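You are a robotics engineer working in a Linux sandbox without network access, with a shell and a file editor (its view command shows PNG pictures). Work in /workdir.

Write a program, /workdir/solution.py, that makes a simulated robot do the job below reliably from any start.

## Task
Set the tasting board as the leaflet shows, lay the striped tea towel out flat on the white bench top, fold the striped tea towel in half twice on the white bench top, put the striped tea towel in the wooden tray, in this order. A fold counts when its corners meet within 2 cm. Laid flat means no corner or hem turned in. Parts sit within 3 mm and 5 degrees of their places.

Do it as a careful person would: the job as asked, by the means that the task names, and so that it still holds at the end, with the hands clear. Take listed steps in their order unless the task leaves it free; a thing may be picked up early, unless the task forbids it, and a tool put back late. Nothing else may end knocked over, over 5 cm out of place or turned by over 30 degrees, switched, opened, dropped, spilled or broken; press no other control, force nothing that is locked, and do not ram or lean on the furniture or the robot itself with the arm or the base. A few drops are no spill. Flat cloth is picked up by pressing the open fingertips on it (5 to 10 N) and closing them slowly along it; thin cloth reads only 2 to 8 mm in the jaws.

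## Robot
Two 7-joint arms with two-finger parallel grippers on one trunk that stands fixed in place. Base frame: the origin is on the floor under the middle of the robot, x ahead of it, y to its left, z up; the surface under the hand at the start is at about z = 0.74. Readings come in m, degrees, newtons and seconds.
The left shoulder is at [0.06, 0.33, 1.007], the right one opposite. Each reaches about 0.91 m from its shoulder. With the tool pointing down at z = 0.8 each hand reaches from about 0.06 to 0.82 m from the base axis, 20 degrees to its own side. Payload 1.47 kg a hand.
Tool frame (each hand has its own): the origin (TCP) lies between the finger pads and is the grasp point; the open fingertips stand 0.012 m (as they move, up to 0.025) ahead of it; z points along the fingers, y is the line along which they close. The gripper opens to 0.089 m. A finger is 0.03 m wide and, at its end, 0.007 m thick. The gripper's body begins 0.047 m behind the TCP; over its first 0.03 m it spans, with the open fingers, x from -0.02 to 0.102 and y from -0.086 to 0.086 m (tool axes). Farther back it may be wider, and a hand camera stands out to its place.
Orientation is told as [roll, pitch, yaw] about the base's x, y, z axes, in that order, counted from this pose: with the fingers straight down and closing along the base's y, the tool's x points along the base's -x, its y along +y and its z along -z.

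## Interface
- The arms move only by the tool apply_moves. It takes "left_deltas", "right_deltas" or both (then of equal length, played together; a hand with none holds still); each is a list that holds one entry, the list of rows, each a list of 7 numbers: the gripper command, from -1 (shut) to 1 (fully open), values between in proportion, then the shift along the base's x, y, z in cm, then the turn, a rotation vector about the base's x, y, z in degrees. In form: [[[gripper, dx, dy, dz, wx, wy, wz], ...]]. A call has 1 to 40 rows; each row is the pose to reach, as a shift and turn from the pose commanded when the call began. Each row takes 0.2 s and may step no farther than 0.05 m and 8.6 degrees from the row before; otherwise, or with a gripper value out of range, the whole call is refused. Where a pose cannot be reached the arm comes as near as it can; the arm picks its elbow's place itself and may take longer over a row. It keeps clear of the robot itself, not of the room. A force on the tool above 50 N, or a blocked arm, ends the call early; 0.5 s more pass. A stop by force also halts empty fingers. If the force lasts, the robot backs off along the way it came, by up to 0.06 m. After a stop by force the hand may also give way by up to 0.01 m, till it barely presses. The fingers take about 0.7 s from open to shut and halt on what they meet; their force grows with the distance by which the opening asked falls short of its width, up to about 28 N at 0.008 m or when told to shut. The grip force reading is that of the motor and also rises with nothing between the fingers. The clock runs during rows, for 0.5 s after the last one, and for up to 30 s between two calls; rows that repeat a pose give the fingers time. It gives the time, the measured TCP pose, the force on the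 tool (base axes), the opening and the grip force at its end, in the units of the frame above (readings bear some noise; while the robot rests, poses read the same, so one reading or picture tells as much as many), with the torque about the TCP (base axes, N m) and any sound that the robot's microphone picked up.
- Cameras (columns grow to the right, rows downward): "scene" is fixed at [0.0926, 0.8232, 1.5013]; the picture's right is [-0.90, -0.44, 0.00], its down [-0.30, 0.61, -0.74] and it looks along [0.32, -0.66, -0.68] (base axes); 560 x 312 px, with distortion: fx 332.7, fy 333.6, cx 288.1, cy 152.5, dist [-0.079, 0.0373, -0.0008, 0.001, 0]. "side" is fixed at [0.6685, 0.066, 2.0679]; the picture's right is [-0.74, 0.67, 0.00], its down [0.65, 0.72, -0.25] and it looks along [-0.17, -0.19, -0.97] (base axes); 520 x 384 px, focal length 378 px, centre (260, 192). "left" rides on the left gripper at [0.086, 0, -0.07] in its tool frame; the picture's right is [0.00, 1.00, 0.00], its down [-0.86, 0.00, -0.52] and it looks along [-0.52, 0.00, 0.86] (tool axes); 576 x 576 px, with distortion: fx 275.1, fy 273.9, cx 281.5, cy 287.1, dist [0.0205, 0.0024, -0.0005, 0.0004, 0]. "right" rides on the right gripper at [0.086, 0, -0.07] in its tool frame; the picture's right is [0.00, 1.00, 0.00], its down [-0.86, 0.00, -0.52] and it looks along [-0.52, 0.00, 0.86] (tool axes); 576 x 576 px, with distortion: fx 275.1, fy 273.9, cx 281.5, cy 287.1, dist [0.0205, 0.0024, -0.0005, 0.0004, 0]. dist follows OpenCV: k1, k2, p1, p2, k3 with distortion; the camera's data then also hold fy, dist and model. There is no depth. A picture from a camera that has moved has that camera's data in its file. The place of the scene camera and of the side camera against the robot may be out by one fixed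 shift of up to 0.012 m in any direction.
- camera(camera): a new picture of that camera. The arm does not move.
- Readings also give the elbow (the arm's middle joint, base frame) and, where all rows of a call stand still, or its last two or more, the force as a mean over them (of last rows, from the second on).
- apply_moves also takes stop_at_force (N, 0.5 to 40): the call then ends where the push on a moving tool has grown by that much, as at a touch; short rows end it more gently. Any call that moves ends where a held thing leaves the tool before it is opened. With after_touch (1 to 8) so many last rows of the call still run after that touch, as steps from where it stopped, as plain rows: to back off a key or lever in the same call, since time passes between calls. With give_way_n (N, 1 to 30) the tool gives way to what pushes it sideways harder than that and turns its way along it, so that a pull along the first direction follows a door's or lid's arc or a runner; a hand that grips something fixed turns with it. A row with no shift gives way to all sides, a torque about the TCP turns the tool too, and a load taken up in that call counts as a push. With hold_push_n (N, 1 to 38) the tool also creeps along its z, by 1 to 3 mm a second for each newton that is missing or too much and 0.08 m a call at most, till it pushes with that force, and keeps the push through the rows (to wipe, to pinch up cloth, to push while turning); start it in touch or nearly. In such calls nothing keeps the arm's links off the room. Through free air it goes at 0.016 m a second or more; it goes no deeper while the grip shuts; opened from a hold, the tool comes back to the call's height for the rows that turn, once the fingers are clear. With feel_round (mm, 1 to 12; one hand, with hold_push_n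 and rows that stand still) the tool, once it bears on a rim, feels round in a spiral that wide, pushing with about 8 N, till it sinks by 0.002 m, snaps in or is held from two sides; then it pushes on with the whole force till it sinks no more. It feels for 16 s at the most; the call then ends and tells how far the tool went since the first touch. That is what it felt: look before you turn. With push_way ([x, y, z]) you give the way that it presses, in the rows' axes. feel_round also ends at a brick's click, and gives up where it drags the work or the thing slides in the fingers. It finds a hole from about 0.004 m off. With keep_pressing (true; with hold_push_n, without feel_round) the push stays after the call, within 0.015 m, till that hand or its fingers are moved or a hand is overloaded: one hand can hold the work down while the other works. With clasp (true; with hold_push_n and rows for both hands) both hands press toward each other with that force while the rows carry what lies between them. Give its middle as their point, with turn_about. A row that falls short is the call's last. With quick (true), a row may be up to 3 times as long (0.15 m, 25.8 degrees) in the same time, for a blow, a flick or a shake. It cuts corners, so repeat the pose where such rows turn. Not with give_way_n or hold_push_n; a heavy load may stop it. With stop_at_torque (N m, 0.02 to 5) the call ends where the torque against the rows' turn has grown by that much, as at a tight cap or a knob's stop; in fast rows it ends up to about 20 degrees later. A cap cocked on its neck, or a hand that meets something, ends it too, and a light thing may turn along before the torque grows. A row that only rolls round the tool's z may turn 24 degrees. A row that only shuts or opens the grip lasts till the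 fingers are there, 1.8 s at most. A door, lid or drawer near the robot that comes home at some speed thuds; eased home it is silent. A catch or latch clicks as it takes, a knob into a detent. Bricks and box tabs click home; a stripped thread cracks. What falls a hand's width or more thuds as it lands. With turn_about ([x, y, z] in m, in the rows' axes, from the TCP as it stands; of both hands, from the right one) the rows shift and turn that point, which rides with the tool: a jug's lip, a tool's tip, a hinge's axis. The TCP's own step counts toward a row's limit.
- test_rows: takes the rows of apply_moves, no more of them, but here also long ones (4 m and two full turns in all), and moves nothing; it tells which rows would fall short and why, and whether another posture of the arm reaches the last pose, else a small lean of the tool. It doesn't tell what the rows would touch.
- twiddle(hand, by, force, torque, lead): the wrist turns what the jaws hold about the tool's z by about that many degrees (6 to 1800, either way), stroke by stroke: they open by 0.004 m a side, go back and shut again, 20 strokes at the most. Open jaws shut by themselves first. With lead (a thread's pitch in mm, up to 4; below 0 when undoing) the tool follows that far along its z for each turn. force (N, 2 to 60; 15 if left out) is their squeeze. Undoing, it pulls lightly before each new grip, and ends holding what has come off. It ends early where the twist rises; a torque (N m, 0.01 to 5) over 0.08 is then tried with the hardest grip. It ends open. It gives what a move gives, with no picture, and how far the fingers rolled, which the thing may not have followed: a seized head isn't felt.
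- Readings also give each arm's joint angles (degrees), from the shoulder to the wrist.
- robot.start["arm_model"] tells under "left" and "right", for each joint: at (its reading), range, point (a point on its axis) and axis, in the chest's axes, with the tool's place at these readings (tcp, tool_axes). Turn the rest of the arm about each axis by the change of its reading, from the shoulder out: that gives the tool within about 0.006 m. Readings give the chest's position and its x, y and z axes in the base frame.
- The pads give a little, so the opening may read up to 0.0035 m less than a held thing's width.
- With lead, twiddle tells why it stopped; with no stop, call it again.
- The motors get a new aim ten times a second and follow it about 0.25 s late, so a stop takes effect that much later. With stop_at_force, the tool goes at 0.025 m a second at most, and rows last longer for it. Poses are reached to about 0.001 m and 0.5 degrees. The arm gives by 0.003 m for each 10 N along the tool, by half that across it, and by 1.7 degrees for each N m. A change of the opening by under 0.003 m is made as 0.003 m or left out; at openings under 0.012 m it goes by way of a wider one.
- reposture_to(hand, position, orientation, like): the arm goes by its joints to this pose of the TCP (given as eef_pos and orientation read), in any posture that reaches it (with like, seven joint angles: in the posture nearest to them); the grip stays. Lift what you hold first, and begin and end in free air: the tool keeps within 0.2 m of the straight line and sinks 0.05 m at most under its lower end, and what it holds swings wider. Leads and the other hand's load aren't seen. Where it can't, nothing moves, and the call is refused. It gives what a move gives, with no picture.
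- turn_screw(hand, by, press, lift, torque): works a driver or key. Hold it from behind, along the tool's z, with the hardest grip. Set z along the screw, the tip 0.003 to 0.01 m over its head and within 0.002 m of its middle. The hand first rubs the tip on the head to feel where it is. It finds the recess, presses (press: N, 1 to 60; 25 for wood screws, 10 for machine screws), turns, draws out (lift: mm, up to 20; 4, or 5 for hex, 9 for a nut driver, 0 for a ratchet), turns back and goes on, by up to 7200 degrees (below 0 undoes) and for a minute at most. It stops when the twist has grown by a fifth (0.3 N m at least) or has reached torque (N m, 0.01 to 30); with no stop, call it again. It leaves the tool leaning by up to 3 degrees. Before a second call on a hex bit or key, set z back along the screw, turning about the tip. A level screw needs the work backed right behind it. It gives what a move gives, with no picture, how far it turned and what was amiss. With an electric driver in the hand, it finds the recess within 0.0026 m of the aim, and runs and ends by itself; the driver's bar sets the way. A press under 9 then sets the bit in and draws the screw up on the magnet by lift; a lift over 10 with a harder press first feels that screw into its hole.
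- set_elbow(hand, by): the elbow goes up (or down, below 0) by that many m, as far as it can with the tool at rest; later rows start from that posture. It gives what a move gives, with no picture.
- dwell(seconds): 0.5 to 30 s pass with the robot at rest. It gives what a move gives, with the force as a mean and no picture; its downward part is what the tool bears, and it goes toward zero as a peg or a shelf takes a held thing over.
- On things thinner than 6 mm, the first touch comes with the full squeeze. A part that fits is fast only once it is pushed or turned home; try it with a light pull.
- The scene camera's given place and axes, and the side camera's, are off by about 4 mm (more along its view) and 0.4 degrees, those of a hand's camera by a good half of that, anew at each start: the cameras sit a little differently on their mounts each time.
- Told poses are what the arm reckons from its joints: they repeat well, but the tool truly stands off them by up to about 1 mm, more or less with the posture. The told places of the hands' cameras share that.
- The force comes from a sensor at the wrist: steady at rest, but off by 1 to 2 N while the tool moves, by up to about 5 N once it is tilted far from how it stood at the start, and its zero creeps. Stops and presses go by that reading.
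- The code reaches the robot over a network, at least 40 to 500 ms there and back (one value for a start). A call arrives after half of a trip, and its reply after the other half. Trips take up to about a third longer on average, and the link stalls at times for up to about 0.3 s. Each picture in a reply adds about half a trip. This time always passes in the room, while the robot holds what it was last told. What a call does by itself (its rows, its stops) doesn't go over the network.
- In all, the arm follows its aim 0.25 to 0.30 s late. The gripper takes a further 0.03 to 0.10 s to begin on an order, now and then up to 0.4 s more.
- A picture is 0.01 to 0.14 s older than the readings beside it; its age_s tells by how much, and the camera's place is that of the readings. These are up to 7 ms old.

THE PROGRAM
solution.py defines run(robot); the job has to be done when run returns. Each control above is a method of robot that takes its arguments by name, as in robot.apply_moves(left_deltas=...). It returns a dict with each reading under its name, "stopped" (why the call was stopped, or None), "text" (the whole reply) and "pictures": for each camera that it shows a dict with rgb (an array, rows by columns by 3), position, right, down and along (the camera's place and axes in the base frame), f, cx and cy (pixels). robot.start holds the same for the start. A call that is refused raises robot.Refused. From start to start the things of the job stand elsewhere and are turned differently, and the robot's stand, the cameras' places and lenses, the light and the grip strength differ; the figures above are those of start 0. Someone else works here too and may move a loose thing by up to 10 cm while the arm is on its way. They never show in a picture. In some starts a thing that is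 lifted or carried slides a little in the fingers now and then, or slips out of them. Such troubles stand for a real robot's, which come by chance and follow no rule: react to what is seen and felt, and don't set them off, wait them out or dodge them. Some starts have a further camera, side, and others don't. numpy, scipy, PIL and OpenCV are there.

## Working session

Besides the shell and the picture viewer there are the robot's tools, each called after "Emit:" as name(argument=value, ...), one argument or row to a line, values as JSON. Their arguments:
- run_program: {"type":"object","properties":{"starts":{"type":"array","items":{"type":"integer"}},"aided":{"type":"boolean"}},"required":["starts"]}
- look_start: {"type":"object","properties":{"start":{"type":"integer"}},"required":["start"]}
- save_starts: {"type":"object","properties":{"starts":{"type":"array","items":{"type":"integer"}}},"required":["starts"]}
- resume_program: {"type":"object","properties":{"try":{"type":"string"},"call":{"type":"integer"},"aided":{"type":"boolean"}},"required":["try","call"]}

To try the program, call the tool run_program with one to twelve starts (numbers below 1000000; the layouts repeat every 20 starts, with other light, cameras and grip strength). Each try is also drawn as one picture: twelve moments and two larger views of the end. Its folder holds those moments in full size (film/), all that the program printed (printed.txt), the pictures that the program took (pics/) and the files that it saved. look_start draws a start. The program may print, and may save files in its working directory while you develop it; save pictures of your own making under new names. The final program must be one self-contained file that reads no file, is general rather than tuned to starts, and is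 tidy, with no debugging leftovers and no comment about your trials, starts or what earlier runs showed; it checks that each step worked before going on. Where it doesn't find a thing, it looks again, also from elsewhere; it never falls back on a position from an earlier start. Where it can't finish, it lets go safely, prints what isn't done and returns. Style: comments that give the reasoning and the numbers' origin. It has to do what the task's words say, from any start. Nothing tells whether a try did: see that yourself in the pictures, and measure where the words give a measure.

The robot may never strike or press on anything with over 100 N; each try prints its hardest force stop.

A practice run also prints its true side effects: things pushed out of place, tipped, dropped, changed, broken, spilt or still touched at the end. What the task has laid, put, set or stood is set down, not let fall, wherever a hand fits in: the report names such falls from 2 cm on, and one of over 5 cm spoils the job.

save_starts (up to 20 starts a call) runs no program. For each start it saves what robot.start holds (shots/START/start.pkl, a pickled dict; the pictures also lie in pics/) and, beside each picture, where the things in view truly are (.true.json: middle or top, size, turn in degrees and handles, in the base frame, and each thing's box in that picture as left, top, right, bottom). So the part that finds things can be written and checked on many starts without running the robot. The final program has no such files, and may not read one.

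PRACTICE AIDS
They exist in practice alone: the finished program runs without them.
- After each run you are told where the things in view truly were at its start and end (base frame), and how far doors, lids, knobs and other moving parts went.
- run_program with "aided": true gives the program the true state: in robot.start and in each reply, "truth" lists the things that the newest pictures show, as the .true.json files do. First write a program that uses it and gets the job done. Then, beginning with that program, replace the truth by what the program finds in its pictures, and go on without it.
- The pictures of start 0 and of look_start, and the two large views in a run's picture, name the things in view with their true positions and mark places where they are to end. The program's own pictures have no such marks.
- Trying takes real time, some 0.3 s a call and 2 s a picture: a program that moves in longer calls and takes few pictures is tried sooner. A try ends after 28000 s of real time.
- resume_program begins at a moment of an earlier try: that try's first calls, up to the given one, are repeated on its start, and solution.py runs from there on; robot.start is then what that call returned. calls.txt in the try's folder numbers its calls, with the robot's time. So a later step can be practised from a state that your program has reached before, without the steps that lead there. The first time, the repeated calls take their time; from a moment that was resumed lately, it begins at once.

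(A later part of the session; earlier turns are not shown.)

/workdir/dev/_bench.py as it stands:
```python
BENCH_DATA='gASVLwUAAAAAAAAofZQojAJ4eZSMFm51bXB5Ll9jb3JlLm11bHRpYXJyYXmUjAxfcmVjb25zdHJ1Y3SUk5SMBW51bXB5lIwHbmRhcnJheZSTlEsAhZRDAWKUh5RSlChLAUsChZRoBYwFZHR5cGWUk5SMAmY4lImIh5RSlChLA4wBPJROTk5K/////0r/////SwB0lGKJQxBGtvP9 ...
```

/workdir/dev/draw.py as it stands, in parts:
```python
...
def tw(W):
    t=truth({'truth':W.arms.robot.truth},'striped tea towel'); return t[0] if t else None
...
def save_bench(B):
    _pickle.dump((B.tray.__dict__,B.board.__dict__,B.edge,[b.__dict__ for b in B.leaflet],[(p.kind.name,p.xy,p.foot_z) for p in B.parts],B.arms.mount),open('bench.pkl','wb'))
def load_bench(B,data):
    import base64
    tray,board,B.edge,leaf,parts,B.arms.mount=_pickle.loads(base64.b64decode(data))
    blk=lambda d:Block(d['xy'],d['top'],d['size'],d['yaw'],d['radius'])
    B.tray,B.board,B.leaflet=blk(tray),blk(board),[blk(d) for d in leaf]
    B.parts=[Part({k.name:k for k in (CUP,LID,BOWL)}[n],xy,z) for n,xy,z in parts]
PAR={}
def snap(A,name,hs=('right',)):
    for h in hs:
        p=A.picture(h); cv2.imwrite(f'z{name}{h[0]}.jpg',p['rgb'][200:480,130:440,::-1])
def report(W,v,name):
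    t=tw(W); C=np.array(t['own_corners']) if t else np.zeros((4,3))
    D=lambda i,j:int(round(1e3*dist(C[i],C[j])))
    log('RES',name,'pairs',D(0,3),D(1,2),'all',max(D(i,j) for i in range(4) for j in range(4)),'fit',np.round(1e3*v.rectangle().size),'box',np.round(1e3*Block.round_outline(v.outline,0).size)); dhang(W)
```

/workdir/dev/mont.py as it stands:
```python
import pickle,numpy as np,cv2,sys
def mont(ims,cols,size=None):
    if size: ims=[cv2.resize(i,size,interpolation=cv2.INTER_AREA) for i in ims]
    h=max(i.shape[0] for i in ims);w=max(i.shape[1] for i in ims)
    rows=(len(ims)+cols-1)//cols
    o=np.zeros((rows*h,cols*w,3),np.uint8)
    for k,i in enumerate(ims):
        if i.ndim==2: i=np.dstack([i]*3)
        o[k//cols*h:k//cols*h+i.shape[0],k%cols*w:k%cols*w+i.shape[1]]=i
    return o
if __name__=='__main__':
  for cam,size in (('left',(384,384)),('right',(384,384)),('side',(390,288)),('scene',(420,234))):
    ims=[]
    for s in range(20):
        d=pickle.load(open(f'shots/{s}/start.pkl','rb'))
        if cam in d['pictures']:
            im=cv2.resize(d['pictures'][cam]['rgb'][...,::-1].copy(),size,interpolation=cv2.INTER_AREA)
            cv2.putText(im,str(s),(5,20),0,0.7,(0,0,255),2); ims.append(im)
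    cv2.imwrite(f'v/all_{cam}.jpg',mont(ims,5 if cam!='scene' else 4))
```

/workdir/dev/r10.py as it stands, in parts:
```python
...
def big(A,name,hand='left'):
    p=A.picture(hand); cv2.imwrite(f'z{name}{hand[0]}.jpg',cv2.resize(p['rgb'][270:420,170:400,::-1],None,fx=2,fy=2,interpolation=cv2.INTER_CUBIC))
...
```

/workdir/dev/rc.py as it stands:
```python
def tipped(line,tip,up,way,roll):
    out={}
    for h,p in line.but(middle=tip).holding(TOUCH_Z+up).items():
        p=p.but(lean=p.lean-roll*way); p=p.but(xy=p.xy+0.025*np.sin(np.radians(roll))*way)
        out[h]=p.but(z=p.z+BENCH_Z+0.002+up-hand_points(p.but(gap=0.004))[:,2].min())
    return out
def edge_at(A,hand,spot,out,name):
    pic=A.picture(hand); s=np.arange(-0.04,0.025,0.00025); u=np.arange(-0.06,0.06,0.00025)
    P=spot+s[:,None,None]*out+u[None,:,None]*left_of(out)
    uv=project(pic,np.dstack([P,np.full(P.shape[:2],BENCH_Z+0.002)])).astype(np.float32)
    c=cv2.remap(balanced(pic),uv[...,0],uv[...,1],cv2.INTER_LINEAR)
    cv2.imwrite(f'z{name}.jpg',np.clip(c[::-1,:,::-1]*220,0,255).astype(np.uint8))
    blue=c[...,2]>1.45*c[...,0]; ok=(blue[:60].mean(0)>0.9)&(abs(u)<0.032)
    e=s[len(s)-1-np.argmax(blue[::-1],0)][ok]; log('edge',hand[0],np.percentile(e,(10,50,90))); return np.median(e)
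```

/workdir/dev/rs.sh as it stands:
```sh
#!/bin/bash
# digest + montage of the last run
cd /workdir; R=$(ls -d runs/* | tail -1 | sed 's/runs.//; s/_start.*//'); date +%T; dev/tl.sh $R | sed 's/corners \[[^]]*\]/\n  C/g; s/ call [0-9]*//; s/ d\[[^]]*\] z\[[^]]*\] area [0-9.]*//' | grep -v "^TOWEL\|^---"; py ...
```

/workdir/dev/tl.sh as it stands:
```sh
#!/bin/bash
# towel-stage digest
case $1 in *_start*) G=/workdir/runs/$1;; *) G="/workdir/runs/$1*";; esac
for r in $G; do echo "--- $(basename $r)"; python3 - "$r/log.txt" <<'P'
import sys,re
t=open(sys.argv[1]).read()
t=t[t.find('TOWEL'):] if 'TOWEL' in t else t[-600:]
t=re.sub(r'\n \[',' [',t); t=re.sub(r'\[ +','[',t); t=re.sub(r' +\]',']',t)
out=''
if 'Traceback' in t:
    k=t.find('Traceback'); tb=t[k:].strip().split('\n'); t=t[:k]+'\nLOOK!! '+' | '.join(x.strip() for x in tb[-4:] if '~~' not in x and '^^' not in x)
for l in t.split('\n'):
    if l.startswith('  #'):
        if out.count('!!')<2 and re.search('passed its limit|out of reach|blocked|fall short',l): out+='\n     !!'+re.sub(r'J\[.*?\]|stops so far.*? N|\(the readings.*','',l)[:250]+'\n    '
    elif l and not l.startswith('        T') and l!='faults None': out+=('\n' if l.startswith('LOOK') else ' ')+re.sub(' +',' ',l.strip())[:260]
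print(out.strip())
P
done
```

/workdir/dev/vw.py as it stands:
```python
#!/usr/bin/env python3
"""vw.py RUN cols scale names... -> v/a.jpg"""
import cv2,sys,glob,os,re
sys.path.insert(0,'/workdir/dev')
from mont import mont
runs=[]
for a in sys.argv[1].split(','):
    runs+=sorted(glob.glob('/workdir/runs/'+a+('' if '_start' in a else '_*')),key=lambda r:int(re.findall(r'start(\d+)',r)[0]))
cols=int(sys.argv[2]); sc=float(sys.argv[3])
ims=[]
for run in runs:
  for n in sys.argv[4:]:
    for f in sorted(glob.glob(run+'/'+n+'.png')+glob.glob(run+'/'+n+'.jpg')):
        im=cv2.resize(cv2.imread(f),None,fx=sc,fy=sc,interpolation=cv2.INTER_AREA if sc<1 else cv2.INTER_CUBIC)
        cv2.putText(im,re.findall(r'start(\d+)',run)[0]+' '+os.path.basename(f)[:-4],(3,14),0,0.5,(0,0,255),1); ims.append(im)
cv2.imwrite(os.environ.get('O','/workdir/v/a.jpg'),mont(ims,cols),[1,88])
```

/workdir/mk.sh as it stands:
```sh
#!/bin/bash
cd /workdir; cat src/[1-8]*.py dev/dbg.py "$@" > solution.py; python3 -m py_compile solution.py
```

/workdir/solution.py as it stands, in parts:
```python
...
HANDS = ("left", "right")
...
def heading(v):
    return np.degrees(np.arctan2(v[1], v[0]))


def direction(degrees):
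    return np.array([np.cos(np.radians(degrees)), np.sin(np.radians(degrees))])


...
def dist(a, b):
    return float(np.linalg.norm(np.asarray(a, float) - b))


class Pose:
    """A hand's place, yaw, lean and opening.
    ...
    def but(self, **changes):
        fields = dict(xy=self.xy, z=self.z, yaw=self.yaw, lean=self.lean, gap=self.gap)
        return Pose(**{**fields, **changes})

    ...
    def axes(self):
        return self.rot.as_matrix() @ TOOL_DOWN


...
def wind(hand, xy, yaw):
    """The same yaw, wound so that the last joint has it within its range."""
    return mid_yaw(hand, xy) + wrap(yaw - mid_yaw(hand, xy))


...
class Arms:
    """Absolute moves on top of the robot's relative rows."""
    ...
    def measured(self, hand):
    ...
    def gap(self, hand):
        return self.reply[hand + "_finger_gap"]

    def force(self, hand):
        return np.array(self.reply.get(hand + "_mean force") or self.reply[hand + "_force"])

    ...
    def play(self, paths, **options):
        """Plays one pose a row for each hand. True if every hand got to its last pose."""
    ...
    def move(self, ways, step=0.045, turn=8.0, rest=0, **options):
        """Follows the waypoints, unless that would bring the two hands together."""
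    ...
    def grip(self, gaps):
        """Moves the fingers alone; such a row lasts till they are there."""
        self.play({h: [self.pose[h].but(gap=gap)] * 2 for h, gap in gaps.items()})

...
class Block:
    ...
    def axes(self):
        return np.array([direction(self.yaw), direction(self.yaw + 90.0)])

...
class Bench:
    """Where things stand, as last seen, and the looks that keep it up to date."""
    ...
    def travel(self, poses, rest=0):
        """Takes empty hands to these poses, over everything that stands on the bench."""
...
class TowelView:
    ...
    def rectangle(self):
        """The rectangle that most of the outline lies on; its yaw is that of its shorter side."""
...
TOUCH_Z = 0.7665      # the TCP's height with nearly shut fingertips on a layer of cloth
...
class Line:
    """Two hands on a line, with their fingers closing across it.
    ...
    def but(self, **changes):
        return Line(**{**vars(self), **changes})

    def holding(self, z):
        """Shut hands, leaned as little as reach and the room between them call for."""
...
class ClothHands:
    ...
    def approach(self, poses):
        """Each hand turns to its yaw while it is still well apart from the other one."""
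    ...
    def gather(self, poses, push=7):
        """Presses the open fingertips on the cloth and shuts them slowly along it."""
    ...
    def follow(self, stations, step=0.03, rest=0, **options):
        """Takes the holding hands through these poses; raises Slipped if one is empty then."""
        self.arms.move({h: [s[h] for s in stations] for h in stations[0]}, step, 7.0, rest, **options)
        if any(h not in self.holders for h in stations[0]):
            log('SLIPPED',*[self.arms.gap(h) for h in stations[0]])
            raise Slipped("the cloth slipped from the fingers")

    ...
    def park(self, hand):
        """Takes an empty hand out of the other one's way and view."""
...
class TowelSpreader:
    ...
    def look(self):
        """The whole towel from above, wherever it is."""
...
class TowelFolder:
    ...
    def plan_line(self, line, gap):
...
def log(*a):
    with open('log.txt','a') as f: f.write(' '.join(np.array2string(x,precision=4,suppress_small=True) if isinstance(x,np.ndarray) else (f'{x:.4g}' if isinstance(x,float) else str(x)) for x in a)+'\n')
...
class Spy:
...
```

Emit:
resume_program(
  try="032_start8",
  call=189,
  aided=true,
)

```text
start 8: the program ran to its end; ended at 558 s after 37 calls; force stops 0; side effects: none; picture: runs/046_start8/film.png
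truly, at the start (base frame, m): tasting board middle [0.524, 0.118, 0.749], turned 106.0 degrees; brewing cup middle [0.497, 0.322, 0.768], turned -82.0 degrees; china lid middle [0.433, 0.419, 0.754], turned 178.0 degrees; tasting bowl middle [0.361, 0.05, 0.759], turned -70.0 degrees; tasting bowl middle [0.383, 0.283, 0.759], turned 55.0 degrees; tasting bowl middle [0.608, 0.324, 0.759], turned -44.0 degrees; striped tea towel middle [0.513, -0.127, 0.759], its own corners [[0.415, -0.148, 0.741], [0.499, -0.173, 0.741], [0.575, -0.02, 0.742], [0.468, -0.05, 0.741]], 21% lying open; white bench top top [0.646, -0.11, 0.74], turned -90.0 degrees; towel tray top [0.486, -0.47, 0.745], turned -90.0 degrees; leaflet middle [0.84, 0.258, 0.873], turned -93.0 degrees
truly, at the end (base frame, m): tasting board middle [0.523, 0.118, 0.749], turned 106.0 degrees; brewing cup middle [0.499, 0.073, 0.779], turned -79.0 degrees; china lid middle [0.499, 0.073, 0.814], turned -180.0 degrees; tasting bowl middle [0.546, 0.162, 0.771], turned -46.0 degrees; tasting bowl middle [0.567, 0.093, 0.771], turned -178.0 degrees; tasting bowl middle [0.479, 0.142, 0.771], turned 45.0 degrees; striped tea towel middle [0.496, -0.147, 0.743], its own corners [[0.418, 0.01, 0.748], [0.666, -0.133, 0.75], [0.668, -0.14, 0.745], [0.415, 0.007, 0.742]], 50% lying open; white bench top top [0.646, -0.11, 0.74], turned -90.0 degrees; towel tray top [0.486, -0.47, 0.745], turned -90.0 degrees; wooden tray middle [0.486, -0.47, 0.752], turned -90.0 degrees; leaflet middle [0.84, 0.258, 0.873], turned -93.0 degrees
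```

```bash
cd /workdir && dev/rs.sh 3 1 'za*' 'zb*' 'zc*'
```

```text
13:32:08
LOOK 1 open 0.51 top 0.755 RES f1 pairs 6 8 all 296 fit [196. 292.] box [200. 296.] 
  C (-126,76,1) (129,-71,4) (127,-77,-1) (-128,72,-3) edge l [0.0005 0.0008 0.0013] z0 0.7622 [-1.03 0.65 0.59] [0.1363 0.0376] settle 2 -0.2 [-0.14 -0.04] aim 1.8
LOOK h 0.0032 2.3 open 0.5 top 0.756 d[287 295 9 5 293 289] z[6 10 5 3] open 0.5 top 0.756 d[288 295 8 5 293 290] z[6 10 5 3] settle 2 0.2 [-0.14 -0.04] aim 2.6
LOOK h 0.0024 2.5 open 0.5 top 0.756 d[288 295 8 5 293 290] z[6 10 5 3] open 0.5 top 0.756 d[288 295 8 5 293 290] z[6 10 6 3] settle 2 0 [0.36 0.02] aim 2.4
LOOK h 0.0017 2 open 0.5 top 0.757 d[285 293 8 5 291 287] z[5 10 5 3] open 0.5 top 0.755 d[286 293 7 4 292 287] z[7 10 5 2] settle 2 0.7 [0.36 0.02] aim 2.3
LOOK h 0.0011 0.7 open 0.5 top 0.757 d[285 292 7 5 290 287] z[5 10 5 3] open 0.5 top 0.755 d[286 293 7 4 292 287] z[8 10 5 2]
```

View /workdir/v/a.jpg

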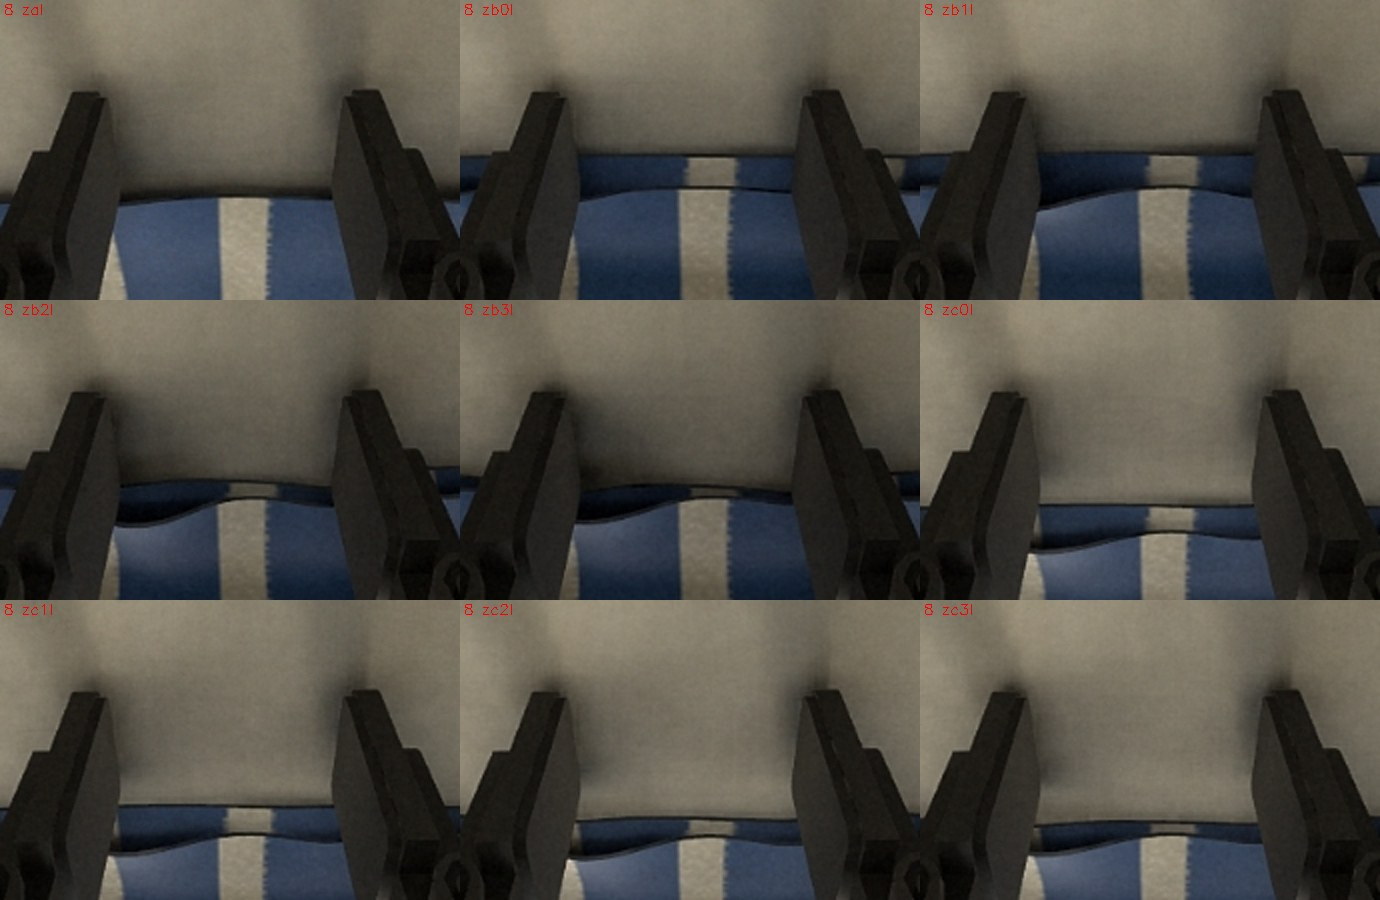

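```bash
cd /workdir && sed -n '1,/^def run/p' dev/r10.py | head -n -1 >> dev/rc.py && cat > dev/r11.py <<'E'
def tilted(line,tip,up,way,roll,tilt):
    out=tipped(line,tip,up,way,roll); e=direction(line.heading)
    for h,s in zip(HANDS,(1,-1)):
        p=out[h]; out[h]=p.but(z=p.z+s*line.span/2*np.sin(np.radians(tilt)),xy=p.xy-s*line.span/2*(1-np.cos(np.radians(tilt)))*e,lean=p.lean+tilt*e)
    return out
def rel(F,line,way,name):
    t=tw(F.spreader); C=np.array(t['own_corners']); A=F.arms; m=(A.pose['left'].xy+A.pose['right'].xy)/2; e=direction(line.heading)
    log('LOOK',name,*[str((int(round(1e3*(c[:2]-m)@way)),int(round(1e3*(c[:2]-A.pose['left'].xy)@e)),int(round(1e3*c[2]-740)))).replace(' ','') for c in C],'all',int(1e3*max(dist(a,b) for a in C for b in C)),A.gap('left'),A.gap('right'))
def grip2(F,shape):
    A,H,B=F.arms,F.hands,F.bench; P=PAR
    along=shape.axes[0]*np.sign(shape.axes[0,0]); hem=shape.xy+shape.size[0]/2*along; spine=shape.xy-shape.size[0]/2*along
    H.park('right'); yaw=wind('left',hem,heading(along)+180)
    B.travel({'left':Pose(hem-0.075*along,0.86,yaw,gap=P['gap2'])},rest=2)
    hem=hem+edge_at(A,'left',hem,along,'e0')*along
    p=Pose(hem+0.021*along,TOUCH_Z,yaw,gap=P['gap2'])
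    A.move({'left':[p.but(z=0.82),p.but(z=p.z+0.002)]},step=0.025,rest=1)
    A.play({'left':[A.pose['left']]*10},hold_push_n=2); z0=A.measured('left').z; log('z0',z0,A.force('left'))
    for k,h in enumerate(P['hs']):
        q=p.but(z=z0+h); A.move({'left':q},rest=2); log('h',h,A.measured('left').z-z0)
        A.move({'left':q.but(xy=hem+(0.015-P['push'])*along)},step=0.006,rest=1); log(A.measured('left').z-z0)
        A.move({'left':q},step=0.01,rest=1); big(A,f'a{k}')
    a,b=hem+(0.015-P['ov'])*along,spine-(0.015-P['ovr'])*along
    line=Line((a+b)/2,heading(along),dist(a,b),{"left":180.0,"right":0.0})
    poses=F.plan_line(line,P['gap2'])
    A.move({'left':[q.but(xy=a)]},step=0.006); H.approach({'right':poses['right']}); big(A,'b')
    H.gather(poses); big(A,'c')
    H.follow([line.holding(0.82),line.holding(0.915)],step=0.02,rest=1); rel(F,line,direction(line.heading-90),'up'); snap(A,'d',('left',))
    return line
def run(robot):
    S=Spy(robot); A=Arms(S); B=Bench(A); load_bench(B,BENCH_DATA); save_bench(B); A.mount['right']=np.array([-0.001,0.0004,-0.0002,-0.0018,-0.0004,0.0004])
    PAR.update(low=0.007,open=0.035,gap1=0.05,gap2=0.05,ov=0.006,ovr=0.012); PAR.update(EXP); P=PAR
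    try:
        W=TowelSpreader(B); log('TOWEL call',S.n,'origin',W.origin,'mid',W.middle)
        F=TowelFolder(W); H=W.hands
        v=W.look(); report(W,v,'f1')
        line=grip2(F,v.rectangle()).but(heading=90.0); way=direction(0); o=W.origin+(0,0.19)
        for name,track in P['lays']:
            st=[tilted(line,o+x*way,u,way,r,t) for x,u,r,t in track]
            H.follow(st[:1],step=0.025,rest=4); rel(F,line,way,name+' hang')
            H.follow(st[1:2],step=0.015); rel(F,line,way,'  brushed')
            H.follow(st[2:],step=0.02,rest=1); rel(F,line,way,'  laid'); snap(A,'e'+name,('left',))
            if name!=P['lays'][-1][0]: H.follow([tilted(line,o+0.22*way,0.15,way,0,0)],step=0.02)
        A.grip({h:0.02 for h in HANDS}); log('open')
        A.move({h:[A.pose[h].but(xy=A.pose[h].xy+0.03*way,z=A.pose[h].z+0.02),A.pose[h].but(xy=A.pose[h].xy+0.03*way,z=A.pose[h].z+0.08)] for h in HANDS},step=0.015)
        A.move({h:A.pose[h].but(lean=(0,0),z=0.9) for h in HANDS})
        v=W.look(); report(W,v,'f2')
    except Exception as e:
        import traceback; log(traceback.format_exc())
E
cat > dev/_p.py <<'E'
EXP=dict(hs=(0.0036,0.0028),push=0.015,ov=0.009,lays=[
 ('shallow',[(0.02,0.135,0,0),(0.17,0.10,0,0),(0.26,0.03,0,0),(0.285,0.006,0,0),(0.295,0.006,0,0)]),
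 ('tilt',[(0.06,0.155,0,12),(0.16,0.105,0,12),(0.21,0.07,0,6),(0.26,0.03,0,0),(0.285,0.006,0,0),(0.295,0.006,0,0)]),
 ('roll',[(0.06,0.14,35,0),(0.14,0.095,35,0),(0.21,0.03,35,0),(0.235,0.006,35,0),(0.245,0.006,35,0)]),
 ('edge',[(-0.055,0.15,0,0),(-0.055,0.085,0,0),(0.06,0.085,0,0),(0.16,0.03,20,0),(0.185,0.006,30,0),(0.21,0.006,30,0)]),
])
E
./mk.sh dev/draw.py dev/_bench.py dev/_p.py dev/rc.py dev/r11.py && python3 -c "import ast;ast.parse(open('solution.py').read())"
```

```text
(no output)
```

Emit:
resume_program(
  try="032_start8",
  call=189,
  aided=true,
)

```text
start 8: the program ran to its end; ended at 627 s after 56 calls; force stops 0; side effects: none; picture: runs/047_start8/film.png
truly, at the start (base frame, m): tasting board middle [0.524, 0.118, 0.749], turned 106.0 degrees; brewing cup middle [0.497, 0.322, 0.768], turned -82.0 degrees; china lid middle [0.433, 0.419, 0.754], turned 178.0 degrees; tasting bowl middle [0.361, 0.05, 0.759], turned -70.0 degrees; tasting bowl middle [0.383, 0.283, 0.759], turned 55.0 degrees; tasting bowl middle [0.608, 0.324, 0.759], turned -44.0 degrees; striped tea towel middle [0.513, -0.127, 0.759], its own corners [[0.415, -0.148, 0.741], [0.499, -0.173, 0.741], [0.575, -0.02, 0.742], [0.468, -0.05, 0.741]], 21% lying open; white bench top top [0.646, -0.11, 0.74], turned -90.0 degrees; towel tray top [0.486, -0.47, 0.745], turned -90.0 degrees; leaflet middle [0.84, 0.258, 0.873], turned -93.0 degrees
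truly, at the end (base frame, m): tasting board middle [0.523, 0.118, 0.749], turned 106.0 degrees; brewing cup middle [0.499, 0.073, 0.779], turned -79.0 degrees; china lid middle [0.499, 0.073, 0.814], turned -180.0 degrees; tasting bowl middle [0.546, 0.162, 0.771], turned -46.0 degrees; tasting bowl middle [0.567, 0.093, 0.771], turned -178.0 degrees; tasting bowl middle [0.479, 0.142, 0.771], turned 45.0 degrees; striped tea towel middle [0.461, -0.174, 0.745], its own corners [[0.358, -0.105, 0.742], [0.424, -0.061, 0.741], [0.424, -0.061, 0.742], [0.357, -0.109, 0.741]], 29% lying open; white bench top top [0.646, -0.11, 0.74], turned -90.0 degrees; towel tray top [0.486, -0.47, 0.745], turned -90.0 degrees
```

```bash
cd /workdir && dev/rs.sh 4 0.75 'z[a-d]*' 'ze[a-z]*' o02
```

```text
13:41:33
LOOK 1 open 0.51 top 0.755 RES f1 pairs 6 8 all 296 fit [196. 292.] box [200. 296.] 
  C (-126,76,1) (129,-71,4) (127,-77,-1) (-128,72,-3) edge l [0.0003 0.0005 0.001] z0 0.7621 [-1.35 0.66 0.71] h 0.0036 0.0018 0.0016 h 0.0028 0.0009 0.0006 pinched 0 0.0035 pinched 0 pinched 0.0017
LOOK up (-60,-49,5) (7,-2,46) (-20,-2,44) (-52,-52,1) all 92 0.0017 0.0035
LOOK shallow hang (25,-29,1) (25,-1,40) (4,5,36) (42,-36,1) all 65 0.0017 0.0035
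LOOK brushed (-100,-34,2) (2,-9,1) (-31,4,7) (-100,-39,1) all 106 0.0017 0.0035
LOOK laid (-170,-41,2) (-97,4,1) (-101,2,2) (-171,-45,1) all 88 0.0017 0.0035
LOOK tilt hang (-11,3,17) (30,17,82) (1,30,82) (5,1,11) all 78 0.0017 0.0035
LOOK brushed (-82,1,3) (22,16,29) (-15,31,33) (-80,-2,1) all 108 0.0017 0.0035
LOOK laid (-174,-46,3) (-96,6,1) (-100,4,2) (-173,-48,1) all 94 0.0017 0.0035
LOOK roll hang (-5,-41,1) (9,-5,43) (-19,7,46) (10,-43,1) all 73 0.0017 0.0035
LOOK brushed (-84,-40,1) (-4,-11,1) (-45,8,7) (-70,-43,1) all 85 0.0017 0.0035
     !!  #43 597.0s/390 apply  l n10 [0.5133, -0.0639, 0.8226] [-35.1, -0.1, -89.7] F[-0.6, -0.1, -1.0] g0.0017/16.5  r n10 [0.5158, -0.2699, 0.8212] [34.8, -0.1, 90.1] F[-0.2, 0.3, -0.4] g0.0035/20.8  left hand out of reach, approached as far as the arm ca
    
LOOK laid (-145,-37,1) (-49,-12,1) (-83,7,5) (-113,-44,1) all 99 0.0017 0.0035
LOOK edge hang (-8,-34,-8) (30,-9,59) (-3,6,50) (20,-39,-5) all 80 0.0017 0.0032
LOOK brushed (-13,-34,-73) (27,-10,-7) (-7,5,-14) (14,-40,-71) all 80 0.0017 0.0032
LOOK laid (-181,-40,2) (-115,4,1) (-115,4,2) (-182,-44,1) all 82 0.0017 0.0032 open
     !!  #51 614.2s/464 apply  l n8 [0.5367, -0.0629, 0.7742] [-29.9, 0.2, -90.2] F[-0.5, 0.0, -1.3] g0.0197/0.0  r n8 [0.5449, -0.27, 0.7776] [30.2, 0.4, 90.0] F[0.3, 0.1, -0.2] g0.0203/0.0  left hand out of reach, approached as far as the arm can: row 1 (
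    
LOOK 2 open 0.29 top 0.763 RES f2 pairs 4 1 all 82 fit [158. 209.] box [170. 228.] 
  C (-33,-21,0) (33,23,-1) (33,23,0) (-34,-25,-1)
```

View /workdir/v/a.jpg

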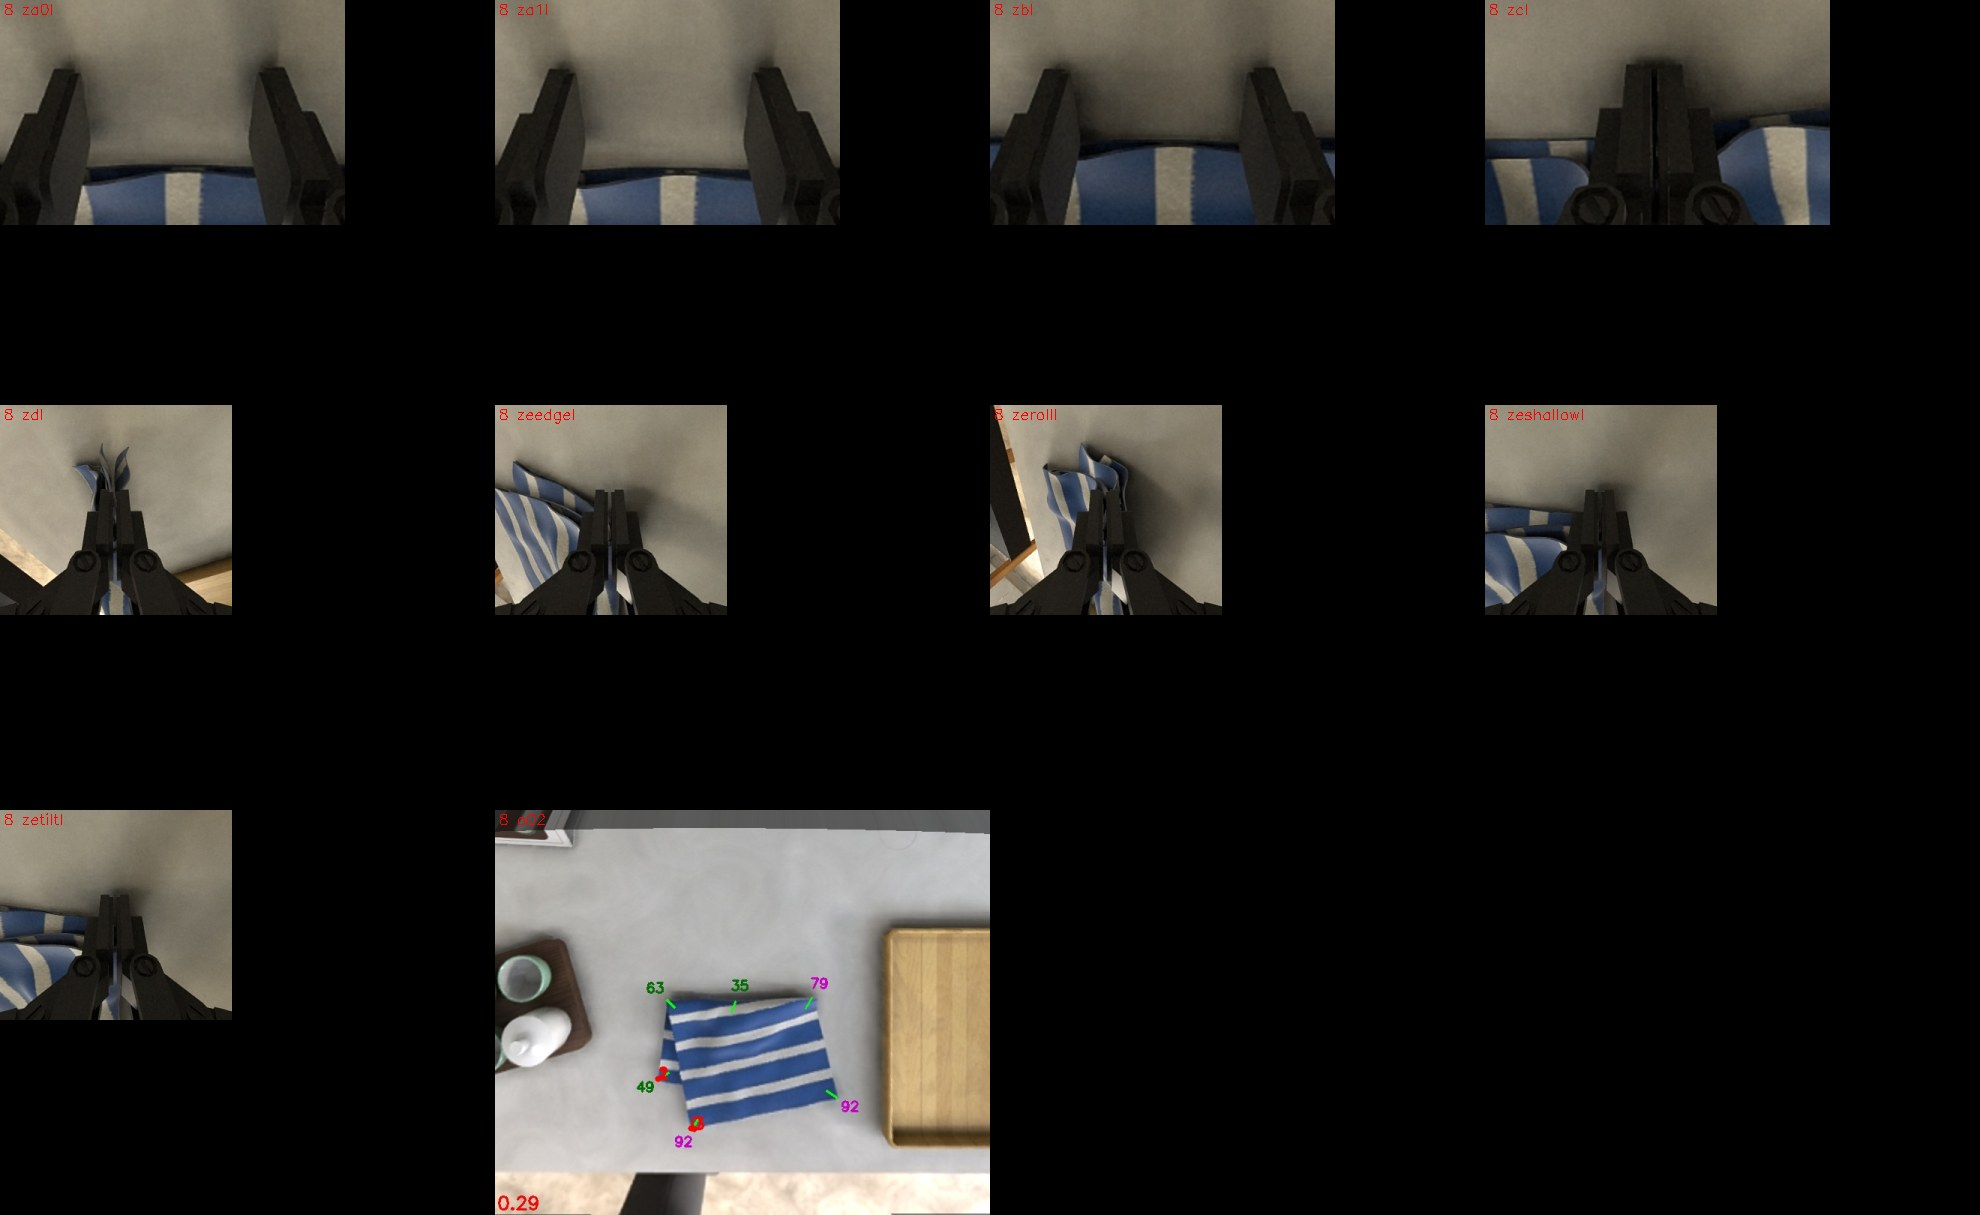

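```bash
cd /workdir && grep "^  #" runs/046_start8/log.txt | grep -v camera | sed 's/J\[.*//' | cut -c1-150 | sed -n 3,32p;  grep "^  #" runs/047_start8/log.txt | grep -v camera | sed 's/J\[.*//' | cut -c1-150 | sed -n 3,16p
```

```text
  #4 506.0s/7 apply  r n11 [0.3599, -0.6008, 1.0194] [-0.2, 0.2, 160.2] F[-0.5, -0.5, 0.0] g0.0887/0.0 
  #5 510.9s/10 apply  l n20 [0.5087, -0.1282, 0.8602] [0.0, 0.1, -119.6] F[-0.7, 0.09, -1.13] g0.0499/0.2 
  #7 514.2s/14 apply  l n9 [0.5569, -0.0443, 0.7682] [0.1, 0.2, -119.6] F[-0.8, 0.2, -1.1] g0.0499/0.0 
  #8 516.6s/17 apply {'hold_push_n': 2} l n8 [0.5572, -0.0441, 0.7622] [0.1, 0.1, -119.6] F[-1.03, 0.65, 0.59] g0.0505/0.7 
  #9 518.1s/19 apply  l n3 [0.5555, -0.0441, 0.7633] [0.1, 0.1, -120.1] F[-0.92, 0.27, -1.03] g0.0499/0.0 
  #10 519.6s/20 apply  l n3 [0.556, -0.0442, 0.7655] [-0.3, -0.2, -120.1] F[-1.09, 0.4, -1.03] g0.0499/0.0 
  #11 521.2s/22 apply  l n3 [0.5559, -0.0442, 0.7656] [0.1, 0.1, -120.1] F[-0.96, 0.34, -0.99] g0.0499/0.0 
  #13 524.2s/27 apply  l n8 [0.5464, -0.0604, 0.7645] [0.1, 0.1, -120.1] F[-0.87, 0.52, -0.92] g0.0499/0.0 
  #15 526.9s/33 apply  l n6 [0.5554, -0.0445, 0.7647] [0.1, 0.1, -120.1] F[-0.96, 0.39, -0.92] g0.0499/0.1 
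  #17 528.9s/35 apply  l n3 [0.5555, -0.0442, 0.7626] [0.1, 0.1, -120.1] F[-1.04, 0.43, -0.92] g0.0499/0.0 
  #18 530.4s/36 apply  l n3 [0.5556, -0.0445, 0.7642] [-0.3, -0.2, -120.1] F[-0.96, 0.44, -0.95] g0.0499/0.0 
  #19 531.9s/37 apply  l n3 [0.5557, -0.0437, 0.7644] [0.1, 0.1, -120.1] F[-1.0, 0.46, -0.94] g0.0499/0.2 
  #20 534.4s/41 apply  l n8 [0.5458, -0.0601, 0.7647] [0.1, 0.1, -120.1] F[-0.92, 0.54, -0.96] g0.0499/0.1 
  #22 537.0s/47 apply  l n6 [0.5558, -0.0441, 0.7647] [0.1, 0.1, -120.1] F[-1.09, 0.49, -1.06] g0.0499/0.0 
  #24 539.2s/49 apply  l n3 [0.556, -0.0444, 0.7624] [0.1, 0.0, -120.1] F[-1.06, 0.64, 0.22] g0.0499/0.3 
  #25 540.7s/50 apply  l n3 [0.5557, -0.0439, 0.763] [0.1, 0.1, -120.1] F[-0.98, 0.59, -1.01] g0.0499/0.1 
  #26 542.2s/51 apply  l n3 [0.5555, -0.044, 0.7639] [-0.3, -0.2, -120.1] F[-1.07, 0.66, -1.08] g0.0499/0.0 
  #27 544.6s/55 apply  l n8 [0.5461, -0.0601, 0.7642] [0.1, 0.1, -120.1] F[-0.91, 0.72, -0.83] g0.0499/0.0 
  #29 547.3s/61 apply  l n6 [0.5559, -0.0439, 0.7642] [0.1, 0.1, -120.1] F[-0.91, 0.53, -0.97] g0.0499/0.1 
  #31 549.3s/63 apply  l n3 [0.556, -0.0441, 0.7625] [0.1, 0.0, -120.1] F[-1.69, 0.95, 1.66] g0.0505/0.9 
  #32 550.8s/65 apply  l n3 [0.5557, -0.044, 0.7625] [0.1, 0.1, -120.1] F[-0.24, 0.82, 1.42] g0.0499/0.0 
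  #33 552.3s/66 apply  l n3 [0.5555, -0.0441, 0.7626] [-0.3, -0.2, -120.1] F[-0.62, 0.51, -0.04] g0.0499/0.0 
  #34 554.8s/70 apply  l n8 [0.5459, -0.0603, 0.7629] [0.1, 0.1, -120.1] F[-1.02, 0.68, -0.9] g0.0499/0.1 
  #36 557.4s/76 apply  l n6 [0.5555, -0.044, 0.7632] [0.1, 0.1, -120.1] F[-1.15, 0.51, -1.05] g0.0499/0.1 
  #4 506.1s/7 apply  r n11 [0.36, -0.6004, 1.0194] [-0.1, 0.2, 160.2] F[-0.2, -0.4, -0.1] g0.0887/0.0 
  #5 511.0s/11 apply  l n20 [0.5087, -0.1283, 0.8599] [0.1, 0.2, -119.9] F[-0.66, 0.1, -1.17] g0.0499/0.2 
  #7 514.3s/15 apply  l n9 [0.5562, -0.0443, 0.7683] [0.2, 0.2, -119.9] F[-0.7, 0.3, -1.0] g0.0499/0.1 
  #8 517.2s/18 apply {'hold_push_n': 2} l n10 [0.5567, -0.0448, 0.7621] [0.1, 0.1, -119.9] F[-1.35, 0.66, 0.71] g0.0505/1.0 
  #9 518.7s/21 apply  l n3 [0.5556, -0.0438, 0.7639] [-0.3, -0.1, -119.9] F[-0.97, 0.31, -1.02] g0.0499/0.0 
  #10 520.8s/25 apply  l n6 [0.5451, -0.0616, 0.7637] [-0.3, -0.1, -119.9] F[-0.8, 0.6, -0.8] g0.0499/0.1 
  #11 522.7s/29 apply  l n5 [0.5558, -0.044, 0.7638] [-0.3, -0.1, -119.9] F[-1.0, 0.3, -1.0] g0.0499/0.1 
  #13 524.7s/31 apply  l n3 [0.5558, -0.0437, 0.763] [-0.3, -0.1, -119.9] F[-0.99, 0.26, -0.98] g0.0499/0.0 
  #14 526.8s/34 apply  l n6 [0.546, -0.0612, 0.7627] [-0.3, -0.1, -119.9] F[-0.8, 0.6, -0.9] g0.0499/0.0 
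  #15 528.7s/38 apply  l n5 [0.5559, -0.0436, 0.763] [-0.3, -0.1, -119.9] F[-1.0, 0.3, -1.1] g0.0499/0.0 
  #17 531.0s/41 apply  l n4 [0.5483, -0.0566, 0.7629] [-0.3, -0.1, -119.9] F[-0.8, 0.4, -1.0] g0.0499/0.0 
  #18 534.6s/50 apply  r n14 [0.4175, -0.2867, 0.8999] [0.3, 0.1, 60.6] F[-0.5, -0.1, 0.0] g0.0496/0.2 
  #19 537.1s/55 apply  r n8 [0.4466, -0.2353, 0.7784] [0.0, -0.1, 60.2] F[0.0, 0.0, -0.1] g0.0496/0.0 
  #21 542.8s/88 apply {'hold_push_n': 7} l n12 [0.5486, -0.0572, 0.7638] [0.2, -0.1, -119.7] F[-4.0, 2.2, 8.0] g0.0/16.8 
```

```bash
cd /workdir && python3 - <<'E'
s=open('dev/r11.py').read()
s=s.replace("""        q=p.but(z=z0+h); A.move({'left':q},rest=2); log('h',h,A.measured('left').z-z0)
""","""        q=p.but(z=z0+h)
        for _ in range(3):
            A.move({'left':q if k or _ else q.but(z=q.z+0.002)},rest=2); got=A.measured('left'); A.pose['left']=A.pose['left'].but(z=got.z)
            if abs(got.z-q.z)<0.00025: break
        log('h',h,A.measured('left').z-z0); q=A.pose['left']
""")
open('dev/r11.py','w').write(s)
E
sed -i 's/hs=(0.0036,0.0028)/hs=(0.0042,0.0034,0.0027)/; s/(0.06,0.14,35,0),(0.14,0.095,35,0),(0.21,0.03,35,0),(0.235,0.006,35,0),(0.245,0.006,35,0)/(0.02,0.14,30,0),(0.1,0.095,30,0),(0.17,0.03,30,0),(0.195,0.006,30,0),(0.205,0.006,30,0)/; s/(0.16,0.03,20,0),(0.185,0.006,30,0),(0.21,0.006,30,0)/(0.13,0.03,0,0),(0.155,0.006,0,0),(0.18,0.006,0,0)/' dev/_p.py
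./mk.sh dev/draw.py dev/_bench.py dev/_p.py dev/rc.py dev/r11.py && python3 -c "import ast;ast.parse(open('solution.py').read())"
```

```text
(no output)
```

Emit:
resume_program(
  try="032_start8",
  call=189,
  aided=true,
)

```text
start 8: the program ran to its end; ended at 623 s after 54 calls; force stops 0; side effects: none; picture: runs/048_start8/film.png
truly, at the start (base frame, m): tasting board middle [0.524, 0.118, 0.749], turned 106.0 degrees; brewing cup middle [0.497, 0.322, 0.768], turned -82.0 degrees; china lid middle [0.433, 0.419, 0.754], turned 178.0 degrees; tasting bowl middle [0.361, 0.05, 0.759], turned -70.0 degrees; tasting bowl middle [0.383, 0.283, 0.759], turned 55.0 degrees; tasting bowl middle [0.608, 0.324, 0.759], turned -44.0 degrees; striped tea towel middle [0.513, -0.127, 0.759], its own corners [[0.415, -0.148, 0.741], [0.499, -0.173, 0.741], [0.575, -0.02, 0.742], [0.468, -0.05, 0.741]], 21% lying open; white bench top top [0.646, -0.11, 0.74], turned -90.0 degrees; towel tray top [0.486, -0.47, 0.745], turned -90.0 degrees; leaflet middle [0.84, 0.258, 0.873], turned -93.0 degrees
truly, at the end (base frame, m): tasting board middle [0.523, 0.118, 0.749], turned 106.0 degrees; brewing cup middle [0.499, 0.073, 0.779], turned -79.0 degrees; china lid middle [0.499, 0.073, 0.814], turned -180.0 degrees; tasting bowl middle [0.546, 0.162, 0.771], turned -46.0 degrees; tasting bowl middle [0.567, 0.093, 0.771], turned -178.0 degrees; tasting bowl middle [0.479, 0.142, 0.771], turned 45.0 degrees; striped tea towel middle [0.436, -0.171, 0.744], its own corners [[0.365, -0.078, 0.755], [0.367, -0.08, 0.741], [0.366, -0.077, 0.742], [0.363, -0.078, 0.748]], 26% lying open; white bench top top [0.646, -0.11, 0.74], turned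 -90.0 degrees; towel tray top [0.486, -0.47, 0.745], turned -90.0 degrees
```

```bash
cd /workdir && dev/rs.sh 5 0.7 'z[a-d]*' 'ze[a-z]*'; cd v; cp a.jpg a1.jpg; cd ..; python3 dev/vw.py 048 1 0.7 o02; python3 -c "
import cv2,numpy as np
a=cv2.imread('v/a1.jpg');b=cv2.imread('v/a.jpg');b=cv2.resize(b,None,fx=a.shape[0]/b.shape[0],fy=a.shape[0]/b.shape[0]);cv2.imwrite('v/a.jpg',np.hstack([a,b[:a.shape[0]]]))"
```

```text
13:48:52
LOOK 1 open 0.51 top 0.755 RES f1 pairs 6 8 all 296 fit [196. 292.] box [200. 296.] 
  C (-126,76,1) (129,-71,4) (127,-77,-1) (-128,72,-3) edge l [0.0005 0.0005 0.001] z0 0.7622 [-1.37 0.14 0.75] h 0.0042 0.0043 0.0046 h 0.0034 0.0035 0.0035 h 0.0027 0.0028 0.0025 pinched 0.0032 0.0035
LOOK up (-31,-17,22) (19,-14,17) (3,-14,12) (-5,-13,11) all 50 0.0029 0.0035
LOOK shallow hang (-30,-10,15) (27,-10,10) (8,-7,5) (1,-6,5) all 57 0.0029 0.0035
LOOK brushed (-70,-4,11) (-51,-5,1) (-61,-8,1) (-67,-5,4) all 21 0.0029 0.0035
LOOK laid (-133,-6,13) (-121,-6,1) (-127,-8,1) (-133,-7,7) all 16 0.0029 0.0035
LOOK tilt hang (-35,16,62) (24,15,51) (0,22,47) (-6,22,47) all 60 0.0029 0.0035
LOOK brushed (-53,17,22) (-14,22,3) (-26,23,2) (-33,24,5) all 43 0.0029 0.0035
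LOOK laid (-131,-9,12) (-121,-8,1) (-128,-10,1) (-133,-11,7) all 14 0.0029 0.0035
LOOK roll hang (-46,-12,30) (17,-17,14) (-12,-10,13) (-18,-9,16) all 65 0.0029 0.0035
LOOK brushed (-84,-6,13) (-64,-9,1) (-74,-8,1) (-79,-8,5) all 23 0.0029 0.0035
LOOK laid (-144,-10,13) (-135,-12,1) (-143,-12,1) (-145,-12,8) all 15 0.0029 0.0035
LOOK edge hang (-26,-16,26) (26,-15,24) (7,-9,19) (1,-10,19) all 52 0.0029 0.0035
LOOK brushed (-33,-18,-37) (20,-16,-42) (-1,-10,-46) (-7,-12,-46) all 53 0.0029 0.0035
LOOK laid (-134,-13,14) (-129,-15,1) (-130,-12,2) (-133,-13,8) all 14 0.0029 0.0035 open
LOOK 2 open 0.26 top 0.763 RES f2 pairs 7 3 all 14 fit [143. 194.] box [147. 197.] 
  C (0,0,9) (2,-2,-5) (1,1,-4) (-2,0,2)
```

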